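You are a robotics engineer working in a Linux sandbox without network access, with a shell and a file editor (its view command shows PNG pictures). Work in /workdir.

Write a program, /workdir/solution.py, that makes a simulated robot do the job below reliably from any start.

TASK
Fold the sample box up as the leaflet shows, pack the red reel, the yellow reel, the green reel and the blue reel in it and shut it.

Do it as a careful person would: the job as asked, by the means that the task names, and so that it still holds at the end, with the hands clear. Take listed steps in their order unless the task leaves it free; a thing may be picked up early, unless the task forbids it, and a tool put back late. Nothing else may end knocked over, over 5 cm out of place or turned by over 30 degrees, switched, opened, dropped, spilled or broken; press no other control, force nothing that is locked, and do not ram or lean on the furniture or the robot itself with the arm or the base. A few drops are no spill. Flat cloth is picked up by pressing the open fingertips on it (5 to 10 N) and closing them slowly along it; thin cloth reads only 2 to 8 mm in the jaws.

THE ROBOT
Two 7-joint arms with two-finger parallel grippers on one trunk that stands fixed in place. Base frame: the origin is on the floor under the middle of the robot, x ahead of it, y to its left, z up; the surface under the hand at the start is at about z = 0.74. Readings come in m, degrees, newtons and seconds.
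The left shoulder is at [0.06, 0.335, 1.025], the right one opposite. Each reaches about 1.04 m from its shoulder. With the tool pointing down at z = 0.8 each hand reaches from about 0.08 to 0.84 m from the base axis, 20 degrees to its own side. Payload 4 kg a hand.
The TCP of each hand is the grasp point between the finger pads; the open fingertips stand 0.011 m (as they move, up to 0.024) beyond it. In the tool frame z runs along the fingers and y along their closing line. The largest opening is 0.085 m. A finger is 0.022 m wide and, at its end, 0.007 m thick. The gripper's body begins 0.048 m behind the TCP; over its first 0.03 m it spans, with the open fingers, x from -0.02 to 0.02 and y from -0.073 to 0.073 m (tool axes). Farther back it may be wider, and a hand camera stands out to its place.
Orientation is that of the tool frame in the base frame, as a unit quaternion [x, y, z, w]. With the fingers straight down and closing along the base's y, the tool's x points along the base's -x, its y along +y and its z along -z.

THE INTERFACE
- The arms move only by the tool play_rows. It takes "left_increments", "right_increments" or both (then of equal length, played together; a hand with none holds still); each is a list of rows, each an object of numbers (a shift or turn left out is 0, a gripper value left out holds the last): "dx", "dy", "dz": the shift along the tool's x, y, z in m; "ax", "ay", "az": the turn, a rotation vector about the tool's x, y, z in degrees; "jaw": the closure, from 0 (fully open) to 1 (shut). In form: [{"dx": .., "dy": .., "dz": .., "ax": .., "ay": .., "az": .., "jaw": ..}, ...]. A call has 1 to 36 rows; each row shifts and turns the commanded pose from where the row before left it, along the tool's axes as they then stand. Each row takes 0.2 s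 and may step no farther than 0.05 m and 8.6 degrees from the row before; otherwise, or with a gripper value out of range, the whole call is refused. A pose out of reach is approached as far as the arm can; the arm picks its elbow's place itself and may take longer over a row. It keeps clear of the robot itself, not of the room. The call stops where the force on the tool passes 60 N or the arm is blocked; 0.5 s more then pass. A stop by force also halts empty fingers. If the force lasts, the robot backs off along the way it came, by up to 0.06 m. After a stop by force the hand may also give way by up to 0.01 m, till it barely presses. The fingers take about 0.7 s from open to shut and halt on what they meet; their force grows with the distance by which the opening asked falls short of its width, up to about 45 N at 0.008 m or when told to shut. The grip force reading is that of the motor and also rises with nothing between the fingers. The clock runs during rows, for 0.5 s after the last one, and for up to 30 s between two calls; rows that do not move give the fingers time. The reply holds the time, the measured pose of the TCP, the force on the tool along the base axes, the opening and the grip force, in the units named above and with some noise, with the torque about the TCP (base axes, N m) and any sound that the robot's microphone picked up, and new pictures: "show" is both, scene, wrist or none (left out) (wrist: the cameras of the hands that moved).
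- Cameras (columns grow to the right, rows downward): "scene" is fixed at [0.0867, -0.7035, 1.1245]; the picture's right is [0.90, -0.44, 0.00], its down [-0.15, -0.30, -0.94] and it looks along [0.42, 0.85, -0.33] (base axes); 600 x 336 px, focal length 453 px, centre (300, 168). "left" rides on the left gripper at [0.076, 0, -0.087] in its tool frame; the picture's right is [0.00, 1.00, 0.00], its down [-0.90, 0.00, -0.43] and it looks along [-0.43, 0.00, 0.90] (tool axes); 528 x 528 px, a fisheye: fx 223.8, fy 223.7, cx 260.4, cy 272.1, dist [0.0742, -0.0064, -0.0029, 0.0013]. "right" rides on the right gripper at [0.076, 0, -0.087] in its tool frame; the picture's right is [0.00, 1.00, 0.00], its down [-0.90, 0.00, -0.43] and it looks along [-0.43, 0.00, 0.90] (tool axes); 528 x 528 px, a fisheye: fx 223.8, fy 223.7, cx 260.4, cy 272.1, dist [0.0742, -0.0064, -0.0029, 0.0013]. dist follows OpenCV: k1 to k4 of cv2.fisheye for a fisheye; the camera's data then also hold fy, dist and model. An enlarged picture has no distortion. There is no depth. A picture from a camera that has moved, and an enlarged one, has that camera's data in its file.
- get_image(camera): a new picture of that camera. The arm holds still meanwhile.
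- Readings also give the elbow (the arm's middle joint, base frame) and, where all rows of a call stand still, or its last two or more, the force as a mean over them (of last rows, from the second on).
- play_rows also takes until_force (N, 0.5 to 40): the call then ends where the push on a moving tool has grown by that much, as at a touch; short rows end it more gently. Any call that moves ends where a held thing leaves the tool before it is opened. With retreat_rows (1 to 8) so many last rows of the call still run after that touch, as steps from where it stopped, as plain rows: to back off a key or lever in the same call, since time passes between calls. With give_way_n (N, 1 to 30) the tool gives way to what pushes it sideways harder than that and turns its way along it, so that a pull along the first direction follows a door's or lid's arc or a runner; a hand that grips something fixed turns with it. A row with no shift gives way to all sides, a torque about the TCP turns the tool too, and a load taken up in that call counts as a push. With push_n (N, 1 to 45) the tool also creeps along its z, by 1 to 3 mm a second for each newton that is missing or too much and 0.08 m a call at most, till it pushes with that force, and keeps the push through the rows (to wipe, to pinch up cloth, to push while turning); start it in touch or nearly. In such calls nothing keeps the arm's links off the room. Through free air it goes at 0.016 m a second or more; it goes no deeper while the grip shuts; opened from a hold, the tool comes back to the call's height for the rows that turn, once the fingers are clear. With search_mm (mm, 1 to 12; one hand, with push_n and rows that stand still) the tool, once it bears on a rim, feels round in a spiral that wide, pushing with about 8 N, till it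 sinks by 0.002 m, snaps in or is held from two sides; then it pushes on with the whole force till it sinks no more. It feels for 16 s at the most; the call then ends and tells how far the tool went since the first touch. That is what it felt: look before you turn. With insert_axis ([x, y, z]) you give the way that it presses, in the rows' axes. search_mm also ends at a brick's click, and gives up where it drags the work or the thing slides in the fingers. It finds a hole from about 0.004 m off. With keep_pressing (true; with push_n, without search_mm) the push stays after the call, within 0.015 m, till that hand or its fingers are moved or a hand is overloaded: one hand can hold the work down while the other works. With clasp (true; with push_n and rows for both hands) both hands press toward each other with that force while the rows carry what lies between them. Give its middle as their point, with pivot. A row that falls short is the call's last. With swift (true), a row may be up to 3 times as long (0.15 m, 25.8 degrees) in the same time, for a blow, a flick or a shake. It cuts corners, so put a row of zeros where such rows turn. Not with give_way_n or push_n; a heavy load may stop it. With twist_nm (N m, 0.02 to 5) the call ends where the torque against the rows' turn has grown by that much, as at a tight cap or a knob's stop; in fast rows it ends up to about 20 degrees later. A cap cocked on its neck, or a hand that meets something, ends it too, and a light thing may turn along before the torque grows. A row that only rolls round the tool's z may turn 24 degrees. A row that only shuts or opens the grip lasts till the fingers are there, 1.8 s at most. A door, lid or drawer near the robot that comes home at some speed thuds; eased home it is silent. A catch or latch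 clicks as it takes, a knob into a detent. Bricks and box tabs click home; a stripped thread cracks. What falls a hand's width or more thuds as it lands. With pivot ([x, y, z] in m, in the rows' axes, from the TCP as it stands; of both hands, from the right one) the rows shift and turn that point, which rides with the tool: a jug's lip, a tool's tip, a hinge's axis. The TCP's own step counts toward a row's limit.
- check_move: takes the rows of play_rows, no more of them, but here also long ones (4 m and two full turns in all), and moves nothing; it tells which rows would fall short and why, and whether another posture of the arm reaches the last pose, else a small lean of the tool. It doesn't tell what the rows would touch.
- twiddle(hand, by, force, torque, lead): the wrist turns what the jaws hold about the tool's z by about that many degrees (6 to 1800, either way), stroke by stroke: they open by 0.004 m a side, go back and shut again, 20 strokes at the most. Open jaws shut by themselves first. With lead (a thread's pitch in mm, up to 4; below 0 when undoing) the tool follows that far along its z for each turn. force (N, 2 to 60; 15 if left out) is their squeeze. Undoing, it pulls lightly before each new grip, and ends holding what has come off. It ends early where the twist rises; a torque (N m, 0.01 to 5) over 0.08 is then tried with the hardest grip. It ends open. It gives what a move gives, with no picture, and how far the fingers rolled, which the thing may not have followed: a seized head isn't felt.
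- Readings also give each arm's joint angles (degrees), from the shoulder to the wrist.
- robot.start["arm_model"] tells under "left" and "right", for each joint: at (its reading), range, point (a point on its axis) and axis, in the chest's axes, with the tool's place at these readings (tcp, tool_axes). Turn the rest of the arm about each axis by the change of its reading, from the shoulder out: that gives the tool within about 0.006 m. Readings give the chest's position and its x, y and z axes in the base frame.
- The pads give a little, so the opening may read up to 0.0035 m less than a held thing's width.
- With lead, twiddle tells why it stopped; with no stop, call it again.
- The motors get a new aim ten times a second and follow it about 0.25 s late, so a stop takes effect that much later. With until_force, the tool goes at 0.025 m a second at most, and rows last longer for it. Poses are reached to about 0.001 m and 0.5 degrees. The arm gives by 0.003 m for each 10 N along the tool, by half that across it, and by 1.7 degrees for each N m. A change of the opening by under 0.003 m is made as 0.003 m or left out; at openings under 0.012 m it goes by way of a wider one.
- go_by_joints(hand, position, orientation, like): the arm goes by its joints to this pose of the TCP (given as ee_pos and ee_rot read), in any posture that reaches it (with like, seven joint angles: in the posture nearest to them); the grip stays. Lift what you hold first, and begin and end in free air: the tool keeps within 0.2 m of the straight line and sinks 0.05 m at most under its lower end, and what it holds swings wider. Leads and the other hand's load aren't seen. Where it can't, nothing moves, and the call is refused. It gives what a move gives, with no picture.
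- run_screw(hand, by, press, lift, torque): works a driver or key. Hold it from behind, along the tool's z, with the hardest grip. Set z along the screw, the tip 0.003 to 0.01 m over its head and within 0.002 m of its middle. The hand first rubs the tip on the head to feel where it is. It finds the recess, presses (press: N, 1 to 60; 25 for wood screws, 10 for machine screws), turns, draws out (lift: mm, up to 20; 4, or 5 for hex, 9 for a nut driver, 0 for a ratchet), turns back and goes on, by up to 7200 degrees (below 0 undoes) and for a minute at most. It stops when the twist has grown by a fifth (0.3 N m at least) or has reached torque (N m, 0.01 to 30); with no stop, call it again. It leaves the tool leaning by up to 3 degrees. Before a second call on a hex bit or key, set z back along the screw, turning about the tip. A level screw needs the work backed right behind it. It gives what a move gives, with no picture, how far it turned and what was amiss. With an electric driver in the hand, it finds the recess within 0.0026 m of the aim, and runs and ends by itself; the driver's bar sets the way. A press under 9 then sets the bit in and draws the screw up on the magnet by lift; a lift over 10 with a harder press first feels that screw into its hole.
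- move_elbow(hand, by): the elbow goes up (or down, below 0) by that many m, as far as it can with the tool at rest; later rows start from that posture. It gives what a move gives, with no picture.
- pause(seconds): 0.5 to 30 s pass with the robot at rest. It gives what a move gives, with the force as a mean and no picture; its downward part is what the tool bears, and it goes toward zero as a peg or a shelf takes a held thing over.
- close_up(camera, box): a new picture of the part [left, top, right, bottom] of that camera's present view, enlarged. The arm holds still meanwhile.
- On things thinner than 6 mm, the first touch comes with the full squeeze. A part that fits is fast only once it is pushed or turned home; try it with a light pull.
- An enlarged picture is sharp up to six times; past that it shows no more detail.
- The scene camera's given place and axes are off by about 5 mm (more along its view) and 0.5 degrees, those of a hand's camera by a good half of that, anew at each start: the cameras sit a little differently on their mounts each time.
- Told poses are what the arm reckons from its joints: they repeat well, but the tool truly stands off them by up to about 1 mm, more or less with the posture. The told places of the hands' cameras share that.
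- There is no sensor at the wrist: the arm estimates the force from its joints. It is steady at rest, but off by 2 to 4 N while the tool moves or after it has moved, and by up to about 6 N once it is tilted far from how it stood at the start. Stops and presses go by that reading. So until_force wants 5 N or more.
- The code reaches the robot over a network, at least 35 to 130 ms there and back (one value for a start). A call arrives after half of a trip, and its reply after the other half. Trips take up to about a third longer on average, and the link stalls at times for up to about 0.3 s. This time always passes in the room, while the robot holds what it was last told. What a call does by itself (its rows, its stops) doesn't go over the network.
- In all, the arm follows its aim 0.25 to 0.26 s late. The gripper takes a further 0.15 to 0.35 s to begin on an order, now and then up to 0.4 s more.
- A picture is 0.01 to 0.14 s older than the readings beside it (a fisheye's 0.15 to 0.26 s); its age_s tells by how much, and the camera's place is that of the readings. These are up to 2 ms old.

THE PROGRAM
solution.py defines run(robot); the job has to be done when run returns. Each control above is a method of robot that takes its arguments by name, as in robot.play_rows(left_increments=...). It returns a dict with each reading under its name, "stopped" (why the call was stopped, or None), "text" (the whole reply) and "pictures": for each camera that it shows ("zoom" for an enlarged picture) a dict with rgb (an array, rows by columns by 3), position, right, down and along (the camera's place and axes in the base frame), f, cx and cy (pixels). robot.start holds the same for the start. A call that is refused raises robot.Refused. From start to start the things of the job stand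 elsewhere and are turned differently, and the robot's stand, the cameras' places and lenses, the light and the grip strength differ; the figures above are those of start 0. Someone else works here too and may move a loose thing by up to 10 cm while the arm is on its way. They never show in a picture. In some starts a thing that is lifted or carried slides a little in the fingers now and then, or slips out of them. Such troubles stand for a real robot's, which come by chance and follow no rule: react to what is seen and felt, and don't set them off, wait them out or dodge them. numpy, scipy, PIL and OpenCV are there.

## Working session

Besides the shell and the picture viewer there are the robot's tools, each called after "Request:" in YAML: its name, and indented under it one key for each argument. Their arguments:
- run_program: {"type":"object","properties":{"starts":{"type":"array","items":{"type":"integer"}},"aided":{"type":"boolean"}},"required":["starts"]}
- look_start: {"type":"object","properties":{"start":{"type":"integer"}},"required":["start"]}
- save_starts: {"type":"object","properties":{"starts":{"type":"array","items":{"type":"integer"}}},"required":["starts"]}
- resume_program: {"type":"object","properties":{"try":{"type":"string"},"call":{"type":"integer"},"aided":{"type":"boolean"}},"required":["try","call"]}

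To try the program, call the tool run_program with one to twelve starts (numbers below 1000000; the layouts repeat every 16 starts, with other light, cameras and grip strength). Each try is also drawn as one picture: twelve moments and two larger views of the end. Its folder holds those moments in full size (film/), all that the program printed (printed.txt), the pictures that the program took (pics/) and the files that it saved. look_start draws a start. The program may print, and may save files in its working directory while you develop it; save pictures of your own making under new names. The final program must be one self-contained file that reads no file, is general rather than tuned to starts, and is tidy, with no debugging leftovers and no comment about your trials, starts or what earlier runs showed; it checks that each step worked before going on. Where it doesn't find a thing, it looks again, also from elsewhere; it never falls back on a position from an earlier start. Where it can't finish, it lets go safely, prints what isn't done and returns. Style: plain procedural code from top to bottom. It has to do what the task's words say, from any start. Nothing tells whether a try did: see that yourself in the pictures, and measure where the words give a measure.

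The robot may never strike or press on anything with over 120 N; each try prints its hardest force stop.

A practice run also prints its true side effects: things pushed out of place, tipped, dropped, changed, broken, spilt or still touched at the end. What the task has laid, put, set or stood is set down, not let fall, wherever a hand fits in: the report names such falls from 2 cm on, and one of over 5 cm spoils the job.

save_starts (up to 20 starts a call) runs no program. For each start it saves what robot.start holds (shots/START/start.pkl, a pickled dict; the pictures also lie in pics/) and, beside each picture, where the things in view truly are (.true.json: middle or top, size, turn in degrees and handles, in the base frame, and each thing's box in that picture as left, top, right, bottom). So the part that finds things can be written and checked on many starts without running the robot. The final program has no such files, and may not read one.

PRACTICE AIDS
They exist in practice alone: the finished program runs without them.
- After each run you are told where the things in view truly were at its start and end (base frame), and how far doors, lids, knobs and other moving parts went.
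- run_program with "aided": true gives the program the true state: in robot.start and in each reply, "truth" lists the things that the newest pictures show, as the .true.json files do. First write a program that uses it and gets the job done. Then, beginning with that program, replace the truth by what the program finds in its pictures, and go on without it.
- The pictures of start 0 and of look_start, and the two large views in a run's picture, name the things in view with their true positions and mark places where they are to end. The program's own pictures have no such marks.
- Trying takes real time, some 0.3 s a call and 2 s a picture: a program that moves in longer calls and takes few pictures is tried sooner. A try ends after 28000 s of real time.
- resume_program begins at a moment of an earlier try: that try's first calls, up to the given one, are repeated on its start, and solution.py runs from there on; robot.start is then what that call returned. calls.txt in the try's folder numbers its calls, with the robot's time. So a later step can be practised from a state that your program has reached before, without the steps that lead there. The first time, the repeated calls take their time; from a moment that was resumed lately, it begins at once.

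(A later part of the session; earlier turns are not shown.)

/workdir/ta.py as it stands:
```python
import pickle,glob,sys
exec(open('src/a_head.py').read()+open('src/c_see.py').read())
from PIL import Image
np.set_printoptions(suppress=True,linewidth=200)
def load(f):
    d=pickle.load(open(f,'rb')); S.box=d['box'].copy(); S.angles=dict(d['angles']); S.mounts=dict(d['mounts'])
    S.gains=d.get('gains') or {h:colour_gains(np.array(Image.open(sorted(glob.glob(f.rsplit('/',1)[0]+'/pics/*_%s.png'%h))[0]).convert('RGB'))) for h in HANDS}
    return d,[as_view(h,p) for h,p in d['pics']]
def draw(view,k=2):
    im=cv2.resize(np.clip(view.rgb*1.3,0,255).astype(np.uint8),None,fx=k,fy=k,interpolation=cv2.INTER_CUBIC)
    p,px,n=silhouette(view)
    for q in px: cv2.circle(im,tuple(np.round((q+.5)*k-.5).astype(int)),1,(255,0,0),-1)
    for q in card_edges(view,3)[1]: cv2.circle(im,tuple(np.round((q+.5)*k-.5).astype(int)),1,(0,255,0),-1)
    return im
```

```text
truly, parts that move: sample box right lid wing turns from 90 (shut) to 0 (open) degrees: 0 at the start, 0 to 160.3 on the way, 95.7 at the end; sample box right back ear turns from 90 (shut) to 0 (open) degrees: 0 at the start, -68.6 to 145.3 on the way, 89.5 at the end; sample box inner wall turns from 90 (shut) to 0 (open) degrees: 0 at the start, 0 to 109.3 on the way, 90.7 at the end; sample box wall top turns from 90 (shut) to 0 (open) degrees: -0 at the start, -0 to 98.7 on the way, 88.4 at the end; sample box lid turns from 90 (shut) to 0 (open) degrees: 0 at the start, -1.2 to 93.5 on the way, 93.5 at the end; sample box back wall turns from 90 (shut) to 0 (open) degrees: -0 at the start, -0.2 to 90.5 on the way, 87.4 at the end; sample box front wall turns from 90 (shut) to 0 (open) degrees: -0 at the start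, -0 to 90.6 on the way, 89.4 at the end; sample box right front ear turns from 90 (shut) to 0 (open) degrees: -0 at the start, -68.7 to 146 on the way, 89.6 at the end
The box is folded, packed and shut.

start 27: the program ran to its end; ended at 1380 s after 584 calls; force stops 0; side effects: none; picture: runs/066_start27/film.png
truly, at the start (base frame, m): sample box middle [0.427, -0.003, 0.741], turned -13.0 degrees; red reel middle [0.669, 0.228, 0.751], turned 28.0 degrees; sample box inside top [0.427, -0.002, 0.743], turned -13.0 degrees; yellow reel middle [0.731, 0.089, 0.751], turned 81.0 degrees; green reel middle [0.586, -0.145, 0.751], turned -167.0 degrees; blue reel middle [0.753, -0.197, 0.751], turned -29.0 degrees; sample box lid middle [0.48, 0.217, 0.741], turned to 0.0 degrees (shut 90.0, open 0.0); sample box right lid wing middle [0.578, 0.197, 0.741], turned to 0.0 degrees (shut 90.0, open 0.0); sample box lid flap middle [0.504, 0.32, 0.741], turned to 0.0 degrees (shut 90.0, open 0.0); sample box left lid wing middle [0.382, 0.243, 0.741], turned to 0.0 degrees (shut 90.0, open 0.0); sample box back wall middle [0.454, 0.109, 0.741], turned to -0.0 degrees (shut 90.0, open 0.0); sample box right back ear middle [0.561, 0.083, 0.741], turned to 0.0 degrees (shut 90.0, open 0.0); sample box left back ear middle [0.346, 0.134, 0.741], turned to 0.0 degrees (shut 90.0, open 0.0); alcohol bottle middle [0.425, -0.345, 0.783], turned -90.0 degrees; sample box inner wall middle [0.387, -0.169, 0.741], turned to 0.0 degrees (shut 90.0, open 0.0); sample box wall top middle [0.394, -0.142, 0.741], turned to -0.0 degrees (shut 90.0, open 0.0)
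truly, at the end (base frame, m): sample box middle [0.415, -0.049, 0.741], turned -14.0 degrees; red reel middle [0.453, -0.023, 0.754], turned -9.0 degrees; sample box inside top [0.416, -0.047, 0.743], turned -14.0 degrees; yellow reel middle [0.392, -0.01, 0.754], turned 53.0 degrees; green reel middle [0.438, -0.089, 0.754], turned -134.0 degrees; blue reel middle [0.834, -0.245, 0.751], turned -21.0 degrees; sample box left lid wing middle [0.385, 0.164, 0.829], turned to 94.0 degrees (shut 90.0, open 0.0); sample box lid flap middle [0.481, 0.218, 0.874], turned to 76.6 degrees (shut 90.0, open 0.0); sample box lid middle [0.465, 0.152, 0.811], turned to -1.1 degrees (shut 90.0, open 0.0); sample box wall top middle [0.394, -0.135, 0.79], turned to 89.9 degrees (shut 90.0, open 0.0); sample box right lid wing middle [0.541, 0.126, 0.829], turned to 95.6 degrees (shut 90.0, open 0.0); sample box left front ear middle [0.339, -0.121, 0.766], turned to 89.6 degrees (shut 90.0, open 0.0); sample box front wall middle [0.393, -0.138, 0.766], turned to 89.4 degrees (shut 90.0, open 0.0); sample box inner wall middle [0.395, -0.131, 0.766], turned to 89.2 degrees (shut 90.0, open 0.0); sample box left back ear middle [0.379, 0.052, 0.766], turned to 86.9 degrees (shut 90.0, open 0.0); sample box left side middle [0.331, -0.028, 0.766], turned to 89.7 degrees (shut 90.0, open 0.0)
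truly, parts that move: sample box lid turns from 90 (shut) to 0 (open) degrees: 0 at the start, -1.1 to 9.7 on the way, -1.1 at the end; sample box right lid wing turns from 90 (shut) to 0 (open) degrees: 0 at the start, 0 to 160.1 on the way, 95.6 at the end; sample box lid flap turns from 90 (shut) to 0 (open) degrees: 0 at the start, 0 to 129.2 on the way, 76.6 at the end; sample box left lid wing turns from 90 (shut) to 0 (open) degrees: 0 at the start, 0 to 157.5 on the way, 94 at the end; sample box back wall turns from 90 (shut) to 0 (open) degrees: -0 at the start, -0.2 to 84.7 on the way, 31.9 at the end; sample box right back ear turns from 90 (shut) to 0 (open) degrees: 0 at the start, -37.4 to 143.8 on the way, 85.1 at the end; sample box left back ear turns from 90 (shut) to 0 (open) degrees: 0 at the start, -38.7 to 146.4 on the way, 86.9 at the end; sample box inner wall turns from 90 (shut) to 0 (open) degrees: 0 at the start, 0 to 109.3 on the way, 89.2 at the end
setback: the green reel is not where it was
setback: the green reel is not where it was
setback: the green reel is not where it was
setback: the green reel is not where it was
setback: the green reel is not where it was
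setback: the blue reel is not where it was
Stopped: the blue reel was not found. Not done: pack the reels; shut the lid

start 21: the program ran to its end; ended at 954 s after 355 calls; force stops 0; side effects: none; picture: runs/066_start21/film.png
truly, at the start (base frame, m): sample box middle [0.366, -0.037, 0.741], turned 16.0 degrees; red reel middle [0.567, 0.166, 0.751], turned 114.0 degrees; sample box inside top [0.366, -0.035, 0.743], turned 16.0 degrees; yellow reel middle [0.554, 0.064, 0.751], turned -102.0 degrees; green reel middle [0.567, -0.015, 0.751], turned 8.0 degrees; blue reel middle [0.587, -0.146, 0.751], turned -19.0 degrees; sample box right front ear middle [0.505, -0.12, 0.741], turned to -0.0 degrees (shut 90.0, open 0.0); sample box inner wall middle [0.413, -0.201, 0.741], turned to 0.0 degrees (shut 90.0, open 0.0); sample box wall top middle [0.406, -0.175, 0.741], turned to -0.0 degrees (shut 90.0, open 0.0); sample box front wall middle [0.398, -0.148, 0.741], turned to -0.0 degrees (shut 90.0, open 0.0); sample box right back ear middle [0.441, 0.104, 0.741], turned to 0.0 degrees (shut 90.0, open 0.0); sample box right lid wing middle [0.4, 0.211, 0.741], turned to 0.0 degrees (shut 90.0, open 0.0); sample box right side middle [0.473, -0.007, 0.741], turned to 0.0 degrees (shut 90.0, open 0.0); alcohol bottle middle [0.325, -0.345, 0.783], turned -90.0 degrees; teal caddy middle [0.495, -0.415, 0.753], turned -90.0 degrees; sample box left front ear middle [0.292, -0.18, 0.741], turned to -0.0 degrees (shut 90.0, open 0.0)
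truly, at the end (base frame, m): sample box middle [0.366, -0.038, 0.742], turned 16.0 degrees; red reel middle [0.567, 0.166, 0.751], turned 114.0 degrees; sample box inside top [0.365, -0.036, 0.743], turned 16.0 degrees; yellow reel middle [0.554, 0.064, 0.751], turned -102.0 degrees; green reel middle [0.567, -0.015, 0.751], turned 8.0 degrees; blue reel middle [0.587, -0.146, 0.751], turned -19.0 degrees; sample box right lid wing middle [0.381, 0.205, 0.76], turned to 95.5 degrees (shut 90.0, open 0.0); sample box wall top middle [0.39, -0.123, 0.789], turned to 91.6 degrees (shut 90.0, open 0.0); sample box lid middle [0.305, 0.18, 0.741], turned to 0.1 degrees (shut 90.0, open 0.0); sample box right front ear middle [0.445, -0.108, 0.766], turned to 89.6 degrees (shut 90.0, open 0.0); sample box front wall middle [0.39, -0.126, 0.766], turned to 89.4 degrees (shut 90.0, open 0.0); sample box inner wall middle [0.389, -0.12, 0.766], turned to 87.5 degrees (shut 90.0, open 0.0); sample box lid flap middle [0.276, 0.282, 0.742], turned to 0.2 degrees (shut 90.0, open 0.0); sample box right back ear middle [0.399, 0.065, 0.766], turned to 84.5 degrees (shut 90.0, open 0.0); sample box left lid wing middle [0.226, 0.161, 0.76], turned to 93.2 degrees (shut 90.0, open 0.0); sample box left front ear middle [0.334, -0.139, 0.765], turned to 89.6 degrees (shut 90.0, open 0.0)
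truly, parts that move: sample box right front ear turns from 90 (shut) to 0 (open) degrees: -0 at the start, -43.4 to 148.5 on the way, 89.6 at the end; sample box inner wall turns from 90 (shut) to 0 (open) degrees: 0 at the start, 0 to 108.5 on the way, 87.5 at the end; sample box wall top turns from 90 (shut) to 0 (open) degrees: -0 at the start, -0 to 98.3 on the way, 91.6 at the end; sample box front wall turns from 90 (shut) to 0 (open) degrees: -0 at the start, -0.1 to 90.5 on the way, 89.4 at the end; sample box right back ear turns from 90 (shut) to 0 (open) degrees: 0 at the start, -43.4 to 143.2 on the way, 84.5 at the end; sample box right lid wing turns from 90 (shut) to 0 (open) degrees: 0 at the start, 0 to 159.9 on the way, 95.5 at the end; sample box right side turns from 90 (shut) to 0 (open) degrees: 0 at the start, 0 to 150.5 on the way, 89.8 at the end; sample box left front ear turns from 90 (shut) to 0 (open) degrees: -0 at the start, -51.5 to 146.9 on the way, 89.6 at the end
setback: a hand fell short of its aim
setback: a hand fell short of its aim
setback: a hand fell short of its aim
setback: a hand fell short of its aim
setback: a hand fell short of its aim
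setback: a hand fell short of its aim
Stopped: a step kept failing. Not done: fold the lid's wings and flap; raise the back wall; pack the reels; shut the lid

start 22: the program ran to its end; ended at 924 s after 388 calls; force stops 0; side effects: none; picture: runs/066_start22/film.png
truly, at the start (base frame, m): sample box middle [0.378, -0.068, 0.741], turned -11.0 degrees; red reel middle [0.603, 0.073, 0.751], turned 157.0 degrees; sample box inside top [0.379, -0.066, 0.743], turned -11.0 degrees; yellow reel middle [0.61, 0.2, 0.751], turned 110.0 degrees; green reel middle [0.59, -0.034, 0.751], turned 73.0 degrees; blue reel middle [0.578, -0.173, 0.751], turned -165.0 degrees; sample box right lid wing middle [0.522, 0.138, 0.741], turned to 0.0 degrees (shut 90.0, open 0.0); sample box lid middle [0.422, 0.154, 0.741], turned to 0.0 degrees (shut 90.0, open 0.0); sample box lid flap middle [0.443, 0.258, 0.741], turned to 0.0 degrees (shut 90.0, open 0.0); sample box right front ear middle [0.464, -0.204, 0.741], turned to -0.0 degrees (shut 90.0, open 0.0); sample box right back ear middle [0.509, 0.024, 0.741], turned to 0.0 degrees (shut 90.0, open 0.0); sample box right side middle [0.487, -0.089, 0.741], turned to 0.0 degrees (shut 90.0, open 0.0); sample box front wall middle [0.356, -0.181, 0.741], turned to -0.0 degrees (shut 90.0, open 0.0); sample box wall top middle [0.351, -0.208, 0.741], turned to -0.0 degrees (shut 90.0, open 0.0); sample box back wall middle [0.401, 0.046, 0.741], turned to -0.0 degrees (shut 90.0, open 0.0); sample box inner wall middle [0.346, -0.235, 0.741], turned to 0.0 degrees (shut 90.0, open 0.0)
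truly, at the end (base frame, m): sample box middle [0.379, -0.066, 0.741], turned -11.0 degrees; sample box inside top [0.379, -0.064, 0.743], turned -11.0 degrees; sample box left lid wing middle [0.3, -0.046, 0.769], turned to 92.8 degrees (shut 90.0, open 0.0); sample box lid middle [0.38, -0.059, 0.788], turned to 93.7 degrees (shut 90.0, open 0.0); sample box left side middle [0.294, -0.049, 0.766], turned to 89.8 degrees (shut 90.0, open 0.0); alcohol bottle middle [0.325, -0.345, 0.783], turned -90.0 degrees; sample box back wall middle [0.397, 0.025, 0.766], turned to 87.5 degrees (shut 90.0, open 0.0); needle case middle [0.325, -0.415, 0.775], turned -90.0 degrees; sample box wall top middle [0.361, -0.152, 0.789], turned to 91.1 degrees (shut 90.0, open 0.0); sample box front wall middle [0.361, -0.156, 0.766], turned to 89.4 degrees (shut 90.0, open 0.0); sample box lid flap middle [0.363, -0.144, 0.766], turned to 86.0 degrees (shut 90.0, open 0.0); sample box inner wall middle [0.362, -0.149, 0.766], turned to 88.1 degrees (shut 90.0, open 0.0); grease pot middle [0.26, -0.379, 0.763], turned -90.0 degrees; sample box right lid wing middle [0.458, -0.077, 0.769], turned to 96.3 degrees (shut 90.0, open 0.0); sample box right side middle [0.463, -0.083, 0.766], turned to 90.9 degrees (shut 90.0, open 0.0); oil dropper middle [0.325, -0.48, 0.779], turned -90.0 degrees
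truly, parts that move: sample box right lid wing turns from 90 (shut) to 0 (open) degrees: 0 at the start, 0 to 162.7 on the way, 96.3 at the end; sample box lid turns from 90 (shut) to 0 (open) degrees: 0 at the start, -1.2 to 93.7 on the way, 93.7 at the end; sample box lid flap turns from 90 (shut) to 0 (open) degrees: 0 at the start, 0 to 127.2 on the way, 86 at the end; sample box right front ear turns from 90 (shut) to 0 (open) degrees: -0 at the start, -62.6 to 146.5 on the way, 89.6 at the end; sample box right back ear turns from 90 (shut) to 0 (open) degrees: 0 at the start, -62.5 to 146 on the way, 89.5 at the end; sample box right side turns from 90 (shut) to 0 (open) degrees: 0 at the start, 0 to 155.9 on the way, 90.9 at the end; sample box front wall turns from 90 (shut) to 0 (open) degrees: -0 at the start, -0.1 to 90.6 on the way, 89.4 at the end; sample box wall top turns from 90 (shut) to 0 (open) degrees: -0 at the start, -0 to 98.5 on the way, 91.1 at the end
The box is folded, packed and shut.

start 23: the program ran to its end; ended at 907 s after 383 calls; force stops 0; side effects: none; picture: runs/066_start23/film.png
truly, at the start (base frame, m): sample box middle [0.371, 0.014, 0.741], turned -8.0 degrees; red reel middle [0.618, 0.178, 0.751], turned 93.0 degrees; sample box inside top [0.372, 0.016, 0.743], turned -8.0 degrees; yellow reel middle [0.621, 0.096, 0.751], turned -72.0 degrees; green reel middle [0.604, -0.005, 0.751], turned 173.0 degrees; blue reel middle [0.554, -0.167, 0.751], turned -87.0 degrees; sample box right lid wing middle [0.502, 0.227, 0.741], turned to 0.0 degrees (shut 90.0, open 0.0); sample box lid middle [0.402, 0.238, 0.741], turned to 0.0 degrees (shut 90.0, open 0.0); sample box right front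 ear middle [0.465, -0.118, 0.741], turned to -0.0 degrees (shut 90.0, open 0.0); sample box right back ear middle [0.497, 0.113, 0.741], turned to 0.0 degrees (shut 90.0, open 0.0); sample box inner wall middle [0.348, -0.155, 0.741], turned to 0.0 degrees (shut 90.0, open 0.0); sample box wall top middle [0.352, -0.128, 0.741], turned to -0.0 degrees (shut 90.0, open 0.0); sample box front wall middle [0.355, -0.101, 0.741], turned to -0.0 degrees (shut 90.0, open 0.0); sample box lid flap middle [0.417, 0.343, 0.741], turned to 0.0 degrees (shut 90.0, open 0.0); sample box back wall middle [0.387, 0.129, 0.741], turned to -0.0 degrees (shut 90.0, open 0.0); alcohol bottle middle [0.325, -0.345, 0.783], turned -90.0 degrees
truly, at the end (base frame, m): sample box middle [0.37, -0.005, 0.741], turned -9.0 degrees; sample box inside top [0.37, -0.003, 0.743], turned -9.0 degrees; sample box left lid wing middle [0.291, 0.012, 0.769], turned to 94.1 degrees (shut 90.0, open 0.0); sample box lid middle [0.371, 0.002, 0.788], turned to 93.6 degrees (shut 90.0, open 0.0); sample box left side middle [0.284, 0.008, 0.766], turned to 89.5 degrees (shut 90.0, open 0.0); sample box back wall middle [0.384, 0.087, 0.766], turned to 87.5 degrees (shut 90.0, open 0.0); alcohol bottle middle [0.325, -0.345, 0.783], turned -90.0 degrees; sample box wall top middle [0.357, -0.092, 0.789], turned to 90.6 degrees (shut 90.0, open 0.0); sample box front wall middle [0.356, -0.095, 0.766], turned to 89.4 degrees (shut 90.0, open 0.0); sample box inner wall middle [0.357, -0.088, 0.766], turned to 88.5 degrees (shut 90.0, open 0.0); sample box lid flap middle [0.358, -0.084, 0.767], turned to 86.1 degrees (shut 90.0, open 0.0); sample box right lid wing middle [0.45, -0.012, 0.769],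 turned to 95.5 degrees (shut 90.0, open 0.0); sample box right side middle [0.455, -0.017, 0.766], turned to 91.2 degrees (shut 90.0, open 0.0); needle case middle [0.325, -0.415, 0.775], turned -90.0 degrees; grease pot middle [0.26, -0.379, 0.763], turned -90.0 degrees; teal caddy middle [0.495, -0.415, 0.753], turned -90.0 degrees
truly, parts that move: sample box right lid wing turns from 90 (shut) to 0 (open) degrees: 0 at the start, 0 to 160 on the way, 95.5 at the end; sample box lid turns from 90 (shut) to 0 (open) degrees: 0 at the start, -1.1 to 93.6 on the way, 93.6 at the end; sample box right front ear turns from 90 (shut) to 0 (open) degrees: -0 at the start, -65.6 to 146.8 on the way, 89.6 at the end; sample box right back ear turns from 90 (shut) to 0 (open) degrees: 0 at the start, -65.6 to 145.9 on the way, 89.5 at the end; sample box inner wall turns from 90 (shut) to 0 (open) degrees: 0 at the start, 0 to 109.1 on the way, 88.5 at the end; sample box wall top turns from 90 (shut) to 0 (open) degrees: -0 at the start, -0 to 98.6 on the way, 90.6 at the end; sample box front wall turns from 90 (shut) to 0 (open) degrees: -0 at the start, -0.1 to 90.6 on the way, 89.4 at the end; sample box lid flap turns from 90 (shut) to 0 (open) degrees: 0 at the start, 0 to 128.4 on the way, 86.1 at the end
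The box is folded, packed and shut.

start 24: the program ran to its end; ended at 1486 s after 627 calls; force stops 0; side effects: none; picture: runs/066_start24/film.png
truly, at the start (base frame, m): sample box middle [0.376, -0.035, 0.741], turned 5.0 degrees; red reel middle [0.639, 0.201, 0.751], turned 100.0 degrees; sample box inside top [0.376, -0.033, 0.743], turned 5.0 degrees; yellow reel middle [0.58, -0.24, 0.751], turned -127.0 degrees; green reel middle [0.609, -0.018, 0.751], turned -164.0 degrees; blue reel middle [0.589, -0.099, 0.751], turned 11.0 degrees; teal caddy middle [0.545, -0.465, 0.753], turned -90.0 degrees; alcohol bottle middle [0.375, -0.395, 0.783], turned -90.0 degrees; sample box right back ear middle [0.476, 0.09, 0.741], turned to 0.0 degrees (shut 90.0, open 0.0); sample box right lid wing middle [0.457, 0.203, 0.741], turned to 0.0 degrees (shut 90.0, open 0.0); needle case middle [0.375, -0.465, 0.775], turned -90.0 degrees; sample box back wall middle [0.366, 0.081, 0.741], turned to -0.0 degrees (shut 90.0, open 0.0); sample box lid middle [0.357, 0.191, 0.741], turned to 0.0 degrees (shut 90.0, open 0.0); sample box right side middle [0.487, -0.025, 0.741], turned to 0.0 degrees (shut 90.0, open 0.0); oil dropper middle [0.375, -0.53, 0.779], turned -90.0 degrees; sample box right front ear middle [0.497, -0.142, 0.741], turned to -0.0 degrees (shut 90.0, open 0.0)
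truly, at the end (base frame, m): sample box middle [0.377, -0.032, 0.741], turned 4.0 degrees; red reel middle [0.406, 0.003, 0.754], turned 65.0 degrees; sample box inside top [0.377, -0.031, 0.743], turned 4.0 degrees; yellow reel middle [0.58, -0.24, 0.751], turned -127.0 degrees; green reel middle [0.609, -0.018, 0.751], turned -164.0 degrees; blue reel middle [0.589, -0.099, 0.751], turned 11.0 degrees; sample box right side middle [0.463, -0.026, 0.766], turned to 90.7 degrees (shut 90.0, open 0.0); sample box wall top middle [0.383, -0.121, 0.789], turned to 90.8 degrees (shut 90.0, open 0.0); sample box right back ear middle [0.429, 0.062, 0.765], turned to 86.2 degrees (shut 90.0, open 0.0); alcohol bottle middle [0.375, -0.395, 0.783], turned -90.0 degrees; sample box inner wall middle [0.383, -0.117, 0.766], turned to 88.4 degrees (shut 90.0, open 0.0); sample box front wall middle [0.384, -0.124, 0.766], turned to 89.4 degrees (shut 90.0, open 0.0); sample box right lid wing middle [0.441, 0.174, 0.827], turned to 96.0 degrees (shut 90.0, open 0.0); sample box back wall middle [0.368, 0.08, 0.754], turned to 31.1 degrees (shut 90.0, open 0.0); sample box left side middle [0.29, -0.039, 0.766], turned to 89.5 degrees (shut 90.0, open 0.0); sample box left back ear middle [0.31, 0.052, 0.766], turned to 87.4 degrees (shut 90.0, open 0.0)
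truly, parts that move: sample box right back ear turns from 90 (shut) to 0 (open) degrees: 0 at the start, -68.2 to 145.4 on the way, 86.2 at the end; sample box right lid wing turns from 90 (shut) to 0 (open) degrees: 0 at the start, 0 to 160.7 on the way, 96 at the end; sample box back wall turns from 90 (shut) to 0 (open) degrees: -0 at the start, -0.2 to 83.8 on the way, 31.1 at the end; sample box lid turns from 90 (shut) to 0 (open) degrees: 0 at the start, -1.5 to 9.7 on the way, -1.2 at the end; sample box right side turns from 90 (shut) to 0 (open) degrees: 0 at the start, 0 to 157.6 on the way, 90.7 at the end; sample box right front ear turns from 90 (shut) to 0 (open) degrees: -0 at the start, -68.2 to 145.9 on the way, 89.6 at the end; sample box inner wall turns from 90 (shut) to 0 (open) degrees: 0 at the start, 0 to 109.3 on the way, 88.4 at the end; sample box wall top turns from 90 (shut) to 0 (open) degrees: -0 at the start, -0.1 to 98.4 on the way, 90.8 at the end
setback: the yellow reel is not where it was
setback: the yellow reel is not where it was
setback: the yellow reel is not where it was
setback: the yellow reel is not where it was
setback: the yellow reel is not where it was
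setback: the yellow reel is not where it was
setback: the yellow reel is not where it was
setback: the yellow reel is not where it was
setback: the yellow reel is not where it was
setback: the yellow reel is not where it was
setback: the yellow reel is not where it was
setback: the yellow reel is not where it was
Stopped: a step kept failing. Not done: pack the reels; shut the lid

start 26: the program ran to its end; ended at 1037 s after 425 calls; force stops 0; side effects: none; picture: runs/066_start26/film.png
truly, at the start (base frame, m): sample box middle [0.441, -0.039, 0.741], turned 14.0 degrees; red reel middle [0.616, 0.246, 0.751], turned 41.0 degrees; sample box inside top [0.441, -0.037, 0.743], turned 14.0 degrees; yellow reel middle [0.657, 0.157, 0.751], turned 168.0 degrees; green reel middle [0.684, -0.002, 0.751], turned 111.0 degrees; blue reel middle [0.665, -0.092, 0.751], turned 53.0 degrees; sample box inner wall middle [0.481, -0.204, 0.741], turned to 0.0 degrees (shut 90.0, open 0.0); sample box wall top middle [0.475, -0.178, 0.741], turned to -0.0 degrees (shut 90.0, open 0.0); sample box front wall middle [0.468, -0.152, 0.741], turned to -0.0 degrees (shut 90.0, open 0.0); alcohol bottle middle [0.375, -0.295, 0.783], turned -90.0 degrees; sample box right front ear middle [0.576, -0.127, 0.741], turned to -0.0 degrees (shut 90.0, open 0.0); sample box right lid wing middle [0.485, 0.208, 0.741], turned to 0.0 degrees (shut 90.0, open 0.0); sample box left front ear middle [0.361, -0.179, 0.741], turned to -0.0 degrees (shut 90.0, open 0.0); needle case middle [0.375, -0.365, 0.775], turned -90.0 degrees; teal caddy middle [0.545, -0.365, 0.753], turned -90.0 degrees; sample box right back ear middle [0.521, 0.099, 0.741], turned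 to 0.0 degrees (shut 90.0, open 0.0)
truly, at the end (base frame, m): sample box middle [0.439, -0.037, 0.741], turned 13.0 degrees; sample box inside top [0.439, -0.035, 0.743], turned 13.0 degrees; sample box lid middle [0.438, -0.03, 0.788], turned to 93.8 degrees (shut 90.0, open 0.0); sample box left lid wing middle [0.359, -0.052, 0.769], turned to 92.7 degrees (shut 90.0, open 0.0); sample box left side middle [0.355, -0.057, 0.766], turned to 90.9 degrees (shut 90.0, open 0.0); sample box back wall middle [0.418, 0.053, 0.766], turned to 87.5 degrees (shut 90.0, open 0.0); sample box wall top middle [0.46, -0.123, 0.79], turned to 90.5 degrees (shut 90.0, open 0.0); sample box front wall middle [0.46, -0.126, 0.766], turned to 89.4 degrees (shut 90.0, open 0.0); teal caddy middle [0.545, -0.365, 0.753], turned -90.0 degrees; sample box inner wall middle [0.459, -0.119, 0.766], turned to 88.6 degrees (shut 90.0, open 0.0); sample box lid flap middle [0.458, -0.115, 0.766], turned to 85.9 degrees (shut 90.0, open 0.0); sample box right side middle [0.523, -0.017, 0.766], turned to 91.0 degrees (shut 90.0, open 0.0); alcohol bottle middle [0.375, -0.295, 0.783], turned -90.0 degrees; needle case middle [0.375, -0.365, 0.775], turned -90.0 degrees; oil dropper middle [0.375, -0.43, 0.779], turned -90.0 degrees; grease pot middle [0.31, -0.329, 0.763], turned -90.0 degrees
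truly, parts that move: sample box inner wall turns from 90 (shut) to 0 (open) degrees: 0 at the start, 0 to 108.9 on the way, 88.6 at the end; sample box wall top turns from 90 (shut) to 0 (open) degrees: -0 at the start, -0 to 99 on the way, 90.5 at the end; sample box front wall turns from 90 (shut) to 0 (open) degrees: -0 at the start, -0 to 90.5 on the way, 89.4 at the end; sample box right front ear turns from 90 (shut) to 0 (open) degrees: -0 at the start, -56.9 to 147.8 on the way, 89.6 at the end; sample box right lid wing turns from 90 (shut) to 0 (open) degrees: 0 at the start, 0 to 159.6 on the way, 95.3 at the end; sample box left front ear turns from 90 (shut) to 0 (open) degrees: -0 at the start, -58.1 to 147.9 on the way, 89.6 at the end; sample box right back ear turns from 90 (shut) to 0 (open) degrees: 0 at the start, -56.9 to 145.3 on the way, 89.5 at the end; sample box lid turns from 90 (shut) to 0 (open) degrees: 0 at the start, -1.2 to 93.8 on the way, 93.8 at the end
setback: the green reel is not where it was
The box is folded, packed and shut.

start 30: the program ran to its end; ended at 961 s after 417 calls; force stops 0; side effects: care leaflet was pushed out of place; picture: runs/066_start30/film.png
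truly, at the start (base frame, m): sample box middle [0.411, 0.006, 0.741], turned -8.0 degrees; red reel middle [0.723, 0.3, 0.751], turned -128.0 degrees; sample box inside top [0.411, 0.008, 0.743], turned -8.0 degrees; yellow reel middle [0.642, 0.123, 0.751], turned 61.0 degrees; green reel middle [0.624, 0.026, 0.751], turned -130.0 degrees; blue reel middle [0.598, -0.073, 0.751], turned 12.0 degrees; sample box lid middle [0.442, 0.23, 0.741], turned to 0.0 degrees (shut 90.0, open 0.0); sample box right lid wing middle [0.542, 0.219, 0.741], turned to 0.0 degrees (shut 90.0, open 0.0); sample box right front ear middle [0.504, -0.126, 0.741], turned to -0.0 degrees (shut 90.0, open 0.0); sample box lid flap middle [0.457, 0.335, 0.741], turned to 0.0 degrees (shut 90.0, open 0.0); alcohol bottle middle [0.375, -0.295, 0.783], turned -90.0 degrees; sample box back wall middle [0.427, 0.121, 0.741], turned to -0.0 degrees (shut 90.0, open 0.0); sample box inner wall middle [0.387, -0.162, 0.741], turned to 0.0 degrees (shut 90.0, open 0.0); sample box wall top middle [0.391, -0.136, 0.741], turned to -0.0 degrees (shut 90.0, open 0.0); sample box left lid wing middle [0.343, 0.247, 0.741], turned to 0.0 degrees (shut 90.0, open 0.0); sample box front wall middle [0.394, -0.109, 0.741], turned to -0.0 degrees (shut 90.0, open 0.0)
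truly, at the end (base frame, m): sample box middle [0.404, -0.033, 0.741], turned -8.0 degrees; sample box inside top [0.404, -0.032, 0.743], turned -8.0 degrees; alcohol bottle middle [0.375, -0.295, 0.783], turned -90.0 degrees; sample box left lid wing middle [0.324, -0.018, 0.77], turned to 94.2 degrees (shut 90.0, open 0.0); sample box lid middle [0.405, -0.026, 0.789], turned to 93.1 degrees (shut 90.0, open 0.0); sample box left side middle [0.318, -0.021, 0.766], turned to 89.7 degrees (shut 90.0, open 0.0); sample box back wall middle [0.417, 0.058, 0.766], turned to 87.4 degrees (shut 90.0, open 0.0); needle case middle [0.375, -0.365, 0.775], turned -90.0 degrees; sample box wall top middle [0.391, -0.121, 0.789], turned to 90.7 degrees (shut 90.0, open 0.0); grease pot middle [0.31, -0.329, 0.763], turned -90.0 degrees; sample box front wall middle [0.39, -0.124, 0.766], turned to 89.4 degrees (shut 90.0, open 0.0); sample box lid flap middle [0.392, -0.113, 0.768], turned to 86.5 degrees (shut 90.0, open 0.0); sample box inner wall middle [0.391, -0.117, 0.766], turned to 88.5 degrees (shut 90.0, open 0.0); sample box right lid wing middle [0.484, -0.041, 0.77], turned to 95.0 degrees (shut 90.0, open 0.0); oil dropper middle [0.375, -0.43, 0.779], turned -90.0 degrees; sample box right side middle [0.489, -0.046, 0.766], turned to 90.5 degrees (shut 90.0, open 0.0)
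truly, parts that move: sample box lid turns from 90 (shut) to 0 (open) degrees: 0 at the start, -3.1 to 93.1 on the way, 93.1 at the end; sample box right lid wing turns from 90 (shut) to 0 (open) degrees: 0 at the start, 0 to 159.3 on the way, 95 at the end; sample box right front ear turns from 90 (shut) to 0 (open) degrees: -0 at the start, -68.2 to 145.4 on the way, 89.6 at the end; sample box lid flap turns from 90 (shut) to 0 (open) degrees: 0 at the start, 0 to 128.8 on the way, 86.5 at the end; sample box back wall turns from 90 (shut) to 0 (open) degrees: -0 at the start, -0.2 to 87.4 on the way, 87.4 at the end; sample box inner wall turns from 90 (shut) to 0 (open) degrees: 0 at the start, 0 to 106.3 on the way, 88.5 at the end; sample box wall top turns from 90 (shut) to 0 (open) degrees: -0 at the start, -0 to 98.2 on the way, 90.7 at the end; sample box left lid wing turns from 90 (shut) to 0 (open) degrees: 0 at the start, 0 to 158.1 on the way, 94.2 at the end
setback: the red reel is not where it was
The box is folded, packed and shut.

start 31: the program ran to its end; ended at 976 s after 415 calls; force stops 0; side effects: none; picture: runs/066_start31/film.png
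truly, at the start (base frame, m): sample box middle [0.377, -0.04, 0.741], turned -10.0 degrees; red reel middle [0.666, 0.064, 0.751], turned -107.0 degrees; sample box inside top [0.377, -0.038, 0.743], turned -10.0 degrees; yellow reel middle [0.667, -0.289, 0.751], turned -166.0 degrees; green reel middle [0.716, -0.104, 0.751], turned -171.0 degrees; blue reel middle [0.569, -0.147, 0.751], turned -81.0 degrees; alcohol bottle middle [0.375, -0.395, 0.783], turned -90.0 degrees; sample box right front ear middle [0.465, -0.174, 0.741], turned to -0.0 degrees (shut 90.0, open 0.0); sample box back wall middle [0.396, 0.074, 0.741], turned to -0.0 degrees (shut 90.0, open 0.0); sample box lid middle [0.415, 0.183, 0.741], turned to 0.0 degrees (shut 90.0, open 0.0); sample box right lid wing middle [0.515, 0.169, 0.741], turned to 0.0 degrees (shut 90.0, open 0.0); sample box right back ear middle [0.505, 0.055, 0.741], turned to 0.0 degrees (shut 90.0, open 0.0); teal caddy middle [0.545, -0.465, 0.753], turned -90.0 degrees; needle case middle [0.375, -0.465, 0.775], turned -90.0 degrees; sample box inner wall middle [0.347, -0.207, 0.741], turned to 0.0 degrees (shut 90.0, open 0.0); sample box wall top middle [0.352, -0.181, 0.741], turned to -0.0 degrees (shut 90.0, open 0.0)
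truly, at the end (base frame, m): sample box middle [0.377, -0.037, 0.741], turned -10.0 degrees; sample box inside top [0.377, -0.035, 0.743], turned -10.0 degrees; sample box left lid wing middle [0.298, -0.018, 0.771], turned to 93.3 degrees (shut 90.0, open 0.0); sample box lid middle [0.378, -0.03, 0.789], turned to 92.7 degrees (shut 90.0, open 0.0); sample box left side middle [0.291, -0.021, 0.766], turned to 89.7 degrees (shut 90.0, open 0.0); sample box back wall middle [0.393, 0.055, 0.766], turned to 87.4 degrees (shut 90.0, open 0.0); alcohol bottle middle [0.375, -0.395, 0.783], turned -90.0 degrees; sample box wall top middle [0.361, -0.124, 0.789], turned to 91.2 degrees (shut 90.0, open 0.0); sample box front wall middle [0.36, -0.127, 0.766], turned to 89.4 degrees (shut 90.0, open 0.0); sample box lid flap middle [0.362, -0.116, 0.769], turned to 86.9 degrees (shut 90.0, open 0.0); sample box inner wall middle [0.361, -0.12, 0.766], turned to 87.9 degrees (shut 90.0, open 0.0); sample box right side middle [0.461, -0.052, 0.766], turned to 91.0 degrees (shut 90.0, open 0.0); grease pot middle [0.31, -0.429, 0.763], turned -90.0 degrees; needle case middle [0.375, -0.465, 0.775], turned -90.0 degrees; nozzle tube middle [0.31, -0.501, 0.77], turned -90.0 degrees; oil dropper middle [0.375, -0.53, 0.779], turned -90.0 degrees
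truly, parts that move: sample box right front ear turns from 90 (shut) to 0 (open) degrees: -0 at the start, -69.2 to 146.9 on the way, 89.6 at the end; sample box back wall turns from 90 (shut) to 0 (open) degrees: -0 at the start, -0.2 to 90.5 on the way, 87.4 at the end; sample box lid turns from 90 (shut) to 0 (open) degrees: 0 at the start, -1.5 to 92.7 on the way, 92.7 at the end; sample box right lid wing turns from 90 (shut) to 0 (open) degrees: 0 at the start, 0 to 162 on the way, 96.1 at the end; sample box right back ear turns from 90 (shut) to 0 (open) degrees: 0 at the start, -69.2 to 145.3 on the way, 89.5 at the end; sample box inner wall turns from 90 (shut) to 0 (open) degrees: 0 at the start, 0 to 108.6 on the way, 87.9 at the end; sample box wall top turns from 90 (shut) to 0 (open) degrees: -0 at the start, -0 to 98.5 on the way, 91.2 at the end; sample box front wall turns from 90 (shut) to 0 (open) degrees: -0 at the start, -0.1 to 90.6 on the way, 89.4 at the end
The box is folded, packed and shut.

start 16: the program ran to its end; ended at 1293 s after 552 calls; force stops 0; side effects: none; picture: runs/066_start16/film.png
truly, at the start (base frame, m): sample box middle [0.367, -0.054, 0.741], turned 9.0 degrees; red reel middle [0.508, 0.183, 0.751], turned 90.0 degrees; sample box inside top [0.366, -0.052, 0.743], turned 9.0 degrees; yellow reel middle [0.581, 0.046, 0.751], turned -98.0 degrees; green reel middle [0.58, -0.049, 0.751], turned 155.0 degrees; blue reel middle [0.583, -0.174, 0.751], turned 90.0 degrees; sample box right lid wing middle [0.428, 0.189, 0.741], turned to 0.0 degrees (shut 90.0, open 0.0); alcohol bottle middle [0.325, -0.345, 0.783], turned -90.0 degrees; sample box inner wall middle [0.394, -0.222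, 0.741], turned to 0.0 degrees (shut 90.0, open 0.0); sample box wall top middle [0.39, -0.195, 0.741], turned to -0.0 degrees (shut 90.0, open 0.0); sample box right front ear middle [0.495, -0.152, 0.741], turned to -0.0 degrees (shut 90.0, open 0.0); sample box lid middle [0.33, 0.169, 0.741], turned to 0.0 degrees (shut 90.0, open 0.0); sample box front wall middle [0.385, -0.168, 0.741], turned to -0.0 degrees (shut 90.0, open 0.0); sample box right back ear middle [0.457, 0.078, 0.741], turned to 0.0 degrees (shut 90.0, open 0.0); teal caddy middle [0.495, -0.415, 0.753], turned -90.0 degrees; sample box lid flap middle [0.312, 0.274, 0.741], turned to 0.0 degrees (shut 90.0, open 0.0)
truly, at the end (base frame, m): sample box middle [0.369, -0.053, 0.741], turned 9.0 degrees; sample box inside top [0.369, -0.052, 0.743], turned 9.0 degrees; sample box left lid wing middle [0.288, -0.062, 0.768], turned to 92.2 degrees (shut 90.0, open 0.0); sample box lid middle [0.368, -0.046, 0.787], turned to 94.1 degrees (shut 90.0, open 0.0); sample box left side middle [0.284, -0.067, 0.766], turned to 89.8 degrees (shut 90.0, open 0.0); sample box back wall middle [0.355, 0.038, 0.766], turned to 87.5 degrees (shut 90.0, open 0.0); sample box wall top middle [0.383, -0.141, 0.789], turned to 91.0 degrees (shut 90.0, open 0.0); sample box front wall middle [0.384, -0.144, 0.766], turned to 89.4 degrees (shut 90.0, open 0.0); alcohol bottle middle [0.325, -0.345, 0.783], turned -90.0 degrees; sample box inner wall middle [0.382, -0.137, 0.766], turned to 88.1 degrees (shut 90.0, open 0.0); sample box lid flap middle [0.382, -0.133, 0.765], turned to 85.6 degrees (shut 90.0, open 0.0); sample box right lid wing middle [0.448, -0.037, 0.768], turned to 95.5 degrees (shut 90.0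, open 0.0); sample box right side middle [0.454, -0.04, 0.766], turned to 91.3 degrees (shut 90.0, open 0.0); teal caddy middle [0.495, -0.415, 0.753], turned -90.0 degrees; needle case middle [0.325, -0.415, 0.775], turned -90.0 degrees; grease pot middle [0.26, -0.379, 0.763], turned -90.0 degrees
truly, parts that move: sample box right lid wing turns from 90 (shut) to 0 (open) degrees: 0 at the start, 0 to 160.1 on the way, 95.5 at the end; sample box inner wall turns from 90 (shut) to 0 (open) degrees: 0 at the start, 0 to 109.6 on the way, 88.1 at the end; sample box wall top turns from 90 (shut) to 0 (open) degrees: -0 at the start, -0 to 98.3 on the way, 91 at the end; sample box right front ear turns from 90 (shut) to 0 (open) degrees: -0 at the start, -68.3 to 147.7 on the way, 89.6 at the end; sample box lid turns from 90 (shut) to 0 (open) degrees: 0 at the start, -1.1 to 94.1 on the way, 94.1 at the end; sample box front wall turns from 90 (shut) to 0 (open) degrees: -0 at the start, -0.1 to 90.5 on the way, 89.4 at the end; sample box right back ear turns from 90 (shut) to 0 (open) degrees: 0 at the start, -68.3 to 146.2 on the way, 89.5 at the end; sample box lid flap turns from 90 (shut) to 0 (open) degrees: 0 at the start, 0 to 123.9 on the way, 85.6 at the end
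setback: the green reel is not where it was
setback: the green reel is not where it was
setback: the green reel is not where it was
setback: the blue reel is not where it was
setback: the blue reel is not where it was
The box is folded, packed and shut.
```

```bash
cd /workdir; for s in 25 24; do echo "--- $s"; grep -m1 -B6 -A3 SETBACK runs/066_start$s/log.txt | cut -c1-200; done; echo --- 21; grep -m2 -B5 -A3 SETBACK runs/066_start21/log.txt | cut -c1-250; echo --- 30; grep -A22 "== pack_reels" runs/066_start30/log.txt | cut -c1-200; echo --- 27; grep -A400 "== pack_reels" runs/066_start27/log.txt | tail -22 | cut -c1-200; cat te.py tx.py
```

```text
--- 25
carry R(32.7 -31.3 45.6) F(-2 0 0) j6=58 sw=41 w54
down R(32.8 -31.2 11.9) F(-2 0 1) j6=54 sw=41 w54
   reels b(186 -191)e(-1.7 1.9) r(33 32)e(0.3 -0.1) y(-33 35)e(-0.2 0.9) g(32 -30)e(0.3 0.9)
   grasp blue right [ 186. -191.    0.] turn 0 lean 0 cost 0.0
   reels b(188 -193)e(1.8 0.6)
   reels 
SETBACK the blue reel is not where it was
   reels r(33 32)e(0.0 -0.7) y(-33 35)e(-0.5 0.3) g(32 -29)e(0.0 0.3) b(185 -191)e(-2.0 -0.2)
   reels r(31 31)e(-0.7 -1.2) b(187 -193)e(0.6 1.0)
   reels r(31 31)e(-0.4 -1.3) b(187 -192)e(0.9 1.0)
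--- 24
carry L(32.3 33.3 45.7) F(-0 1 -0) j6=55 sw=38 w54
down L(33.0 33.1 13.1) F(-1 0 1) j6=50 sw=37 w54
   reels g(230 -1)e(-2.3 0.9) b(205 -82)e(-0.6 -1.0) y(186 -220)e(-0.6 0.5) r(31 35)e(-0.3 0.9)
   grasp yellow right [ 186. -220.    0.] turn 0 lean 0 cost 0.0
   reels y(187 -221)e(0.5 -0.4) b(206 -83)e(0.5 -1.9)
   reels b(207 -83)e(1.3 -2.4)
SETBACK the yellow reel is not where it was
   reels r(31 34)e(-1.1 0.4) y(184 -220)e(-2.6 1.9) g(231 -2)e(-1.6 0.4) b(204 -82)e(-2.6 0.4)
   reels r(32 34)e(-1.0 0.3) g(232 -0)e(-1.7 2.1) b(206 -83)e(-1.0 -1.2) y(187 -221)e(-1.0 0.3)
   grasp yellow right [ 187. -221.    0.] turn 0 lean 0 cost 0.0
--- 21
bend160 R(-66.1 205.9 14.4) F(-1 -1 6) j6=33 sw=31 NWG=156
 rel R(-116.6 205.4 76.1) F(-0 1 -1) j6=37 sw=30 NWG=93
look fit 208/225 0.70 err(-2.8 -0.4 -0.9)  
press R(0.4 205.6 3.9) F(-2 -4 40) j6=28 sw=21
   #t500 ['left hand out of reach, approached as far as the arm can: row 2 (row 2: joint 4, 7 at its end (1 is at the shoulder); short by 0.019 m and 0.0 degrees)']
SETBACK a hand fell short of its aim
inspect fit 171/182 0.43 err(-0.8 -0.1 -0.6) FWG:94/96 NWG:95/93 FLAP:4/0 
look fit 198/223 0.93 err(-3.3 -0.1 -0.9)  
press R(0.0 205.2 4.0) F(-2 -4 41) j6=29 sw=23
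   #t583 ['left hand out of reach, approached as far as the arm can: row 2 (row 2: joint 4, 7 at its end (1 is at the shoulder); short by 0.02 m and 0.0 degrees)']
SETBACK a hand fell short of its aim
inspect fit 171/182 0.54 err(-1.0 0.6 -0.6) FWG:93/96 NWG:95/93 FLAP:6/0 
look fit 182/223 1.06 err(-2.4 1.0 -0.6)  
press R(-0.6 205.2 4.1) F(-0 -2 40) j6=28 sw=23
--- 30
== pack_reels t=671
   reels r(268 377)e(-2.8 -0.4) y(214 191)e(-1.3 -0.4) g(211 93)e(0.2 0.6) b(199 -10)e(-0.4 -1.3)
   grasp red left [268. 377.   0.] turn 0 lean 12 cost 0.0
   reels r(269 377)e(-1.1 -1.0)
   reels r(346 343)e(-5.3 2.9)
SETBACK the red reel is not where it was
   reels r(353 336)e(2.4 -5.6) y(210 190)e(-3.6 -1.1) g(208 93)e(-2.1 -0.1) b(196 -9)e(-1.6 -0.1)
   reels y(213 192)e(-1.8 0.6) g(211 93)e(-0.3 0.1) b(199 -10)e(-0.4 -1.6)
   reels r(343 341)e(-5.5 -1.0) y(211 192)e(-2.5 0.5) g(207 94)e(-2.5 1.5) b(196 -9)e(-1.9 0.1)
   grasp red left [343. 341.   0.] turn 0 lean 12 cost 0.0
   reels r(349 341)e(0.6 -1.5)
   reels r(349 340)e(-0.1 -2.1)
grip red L(349.0 339.9 10.8) F(-0 -1 0) j6=60 sw=35 w54
carry L(185.1 9.8 43.1) F(1 -0 0) j6=73 sw=38 w54
look fit 249/273 0.79 err(-0.6 -1.6 0.6)  
carry L(25.6 10.2 46.2) F(-0 -1 0) j6=55 sw=33 w54
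   place red [ 32.  33. 141.] turn 0 cost 0.0
carry L(32.3 33.6 47.0) F(-0 -0 -1) j6=55 sw=34 w54
down L(33.1 33.1 18.2) F(-1 -0 -0) j6=52 sw=33 w54
   reels y(212 191)e(-2.2 -0.6) g(208 93)e(-2.2 0.4) b(197 -8)e(-1.7 0.4) r(30 34)e(-1.7 0.4)
   grasp yellow left [212. 191.   0.] turn 0 lean 4 cost 0.3
   reels y(214 192)e(-0.5 0.1) g(211 93)e(1.0 -0.4)
   reels y(214 190)e(-0.8 -1.1)
--- 27
   reels g(191 -50)e(1.5 0.7)
grip green R(191.3 -50.1 3.1) F(1 -2 1) j6=57 sw=36 w54
carry R(185.9 -30.5 34.5) F(-1 -1 -1) j6=61 sw=36 w54
look fit 307/312 0.42 err(-0.1 -0.8 0.1)  
carry R(25.2 -30.3 38.7) F(-0 -1 -0) j6=49 sw=34 w54
   place green [  32.  -31. -113.] turn 15 cost 0.4
carry R(32.0 -31.3 38.0) F(-2 -1 -1) j6=51 sw=37 w54
down R(32.6 -31.0 6.3) F(-1 -0 2) j6=48 sw=37 w54
   reels r(31 34)e(-0.6 -0.3) y(-31 34)e(0.4 1.7) b(363 -64)e(-2.6 -1.9) g(33 -34)e(-0.6 -0.3)
   grasp blue right [363. -64.   0.] turn 0 lean 12 cost 0.0
   reels b(366 -60)e(1.1 0.9)
   reels b(453 -87)e(-1.6 1.1)
SETBACK the blue reel is not where it was
   reels r(29 35)e(-0.6 0.5) y(-32 33)e(0.4 1.0) g(32 -33)e(0.9 0.5) b(450 -89)e(-3.6 0.5)
   reels r(30 36)e(-0.5 2.0) g(32 -33)e(-0.5 0.5)
   reels r(30 35)e(-0.4 1.0) g(31 -33)e(-0.4 1.0)
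   reels r(31 36)e(0.5 1.2) y(-32 34)e(0.0 1.7) g(33 -33)e(0.5 -0.3)
   reels r(30 36)e(-0.6 2.5) g(31 -33)e(-0.6 1.0)
   reels r(30 35)e(-0.9 0.1) y(-32 34)e(0.1 2.1) g(33 -33)e(0.6 0.1)
   reels r(29 36)e(-1.5 1.6) y(-33 35)e(-0.5 2.1)
   reels r(30 35)e(-1.0 0.4) y(-31 34)e(0.0 0.9) g(32 -34)e(-1.0 -1.1)
UNFINISHED the blue reel was not found
exec(open('/workdir/ta.py').read()); VERBOSE=False
what=sys.argv[1]; fs=sorted(sum((glob.glob(g) for g in sys.argv[2:]),[]))
for f in fs:
    d,views=load(f)
    if what=='reel':
        r=find_reels(views); o=[]
        for c,p in r.items():
            t=d['things'].get(c+' reel'); e=np.linalg.norm(p[:2]-1000*np.array(t['centre'][:2])) if t else -1
            o.append(c[0]+('' if 0<=e<4 else '!%.0f'%e))
        if '!' in ''.join(o) or (d['extra'] and d['extra'] not in r): print(f[5:],d['extra'],' '.join(o))
    if what=='fit':
        b=S.box.copy(); o=[]
        for vs in ([views] if len(views)==1 else [views,views[:1],views[1:]]):
            S.box=b.copy(); sh=fit_box(vs,(6,3)); e=S.box-d['true']['box']; o.append('%.2f(%d) %.1f %.1f'%(sh,S.last_fit[1],np.hypot(*e[:2]),e[3]))
        w=[]
        for dx,dy,dr in((40,0,0),(0,40,0),(-25,-25,8),(0,-80,0),(0,0,15)):
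            S.box=b+[dx,dy,0,dr]; sh=fit_box(views,(6,3)); w.append('%.2f'%sh)
        print(f[5:],' | '.join(o),' wrong',*w)
    if what=='angle':
        a=S.angles
        if a['lid']>0: continue
        if a['back wall']>0: names=['back wall']
        elif a['flap']>0: names=['far wing','near wing','flap']
        elif a['front wall']>0 or to_box(views[0].position)[1]>50 or a['far side']+a['near side']==0: continue
        else: names=['far side','near side']+[f"{side} {end} ear" for side in SIDES for end in ENDS]
        for _ in range(2):
            for n in names: S.angles[n]=crease_angle(views[0],n,np.arange(-10 if 'ear' not in n[-3:] else -40,120,1.))
            locate_box(views)
        print(f[5:],' '.join('%s:%.0f/%.0f'%(''.join(w[0] for w in n.split()).upper(),S.angles[n],d['true'].get(n,-99)) for n in names))
    if what=='loc':
        import time
        b=S.box.copy(); w=[]; t0=time.time()
        for dx,dy,dr in((0,0,0),(12,0,0),(0,20,0),(0,40,0),(-25,-25,8),(50,-80,-10),(0,0,15)):
            S.box=b+[dx,dy,0,dr]; ok=locate_box(views); e=S.box-d['true']['box']
            w.append('.' if ok and np.hypot(*e[:2])<4 and abs(e[3])<1.5 else 'no' if not ok else '!%.0f/%.0f'%(np.hypot(*e[:2]),e[3]))
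        if set(w)!={'.'}: print(f[5:],*w,'%.1fs'%((time.time()-t0)/7),flush=True)
exec(open('ta.py').read())
ims=[]
for f in sys.argv[2:]:
    d,vs=load(f)
    for v in vs: ims.append(draw(v,1.2))
n=min(3,len(ims))
while len(ims)%n: ims.append(ims[0]*0)
Image.fromarray(np.vstack([np.hstack(ims[i:i+n]) for i in range(0,len(ims),n)])).save(sys.argv[1])
```

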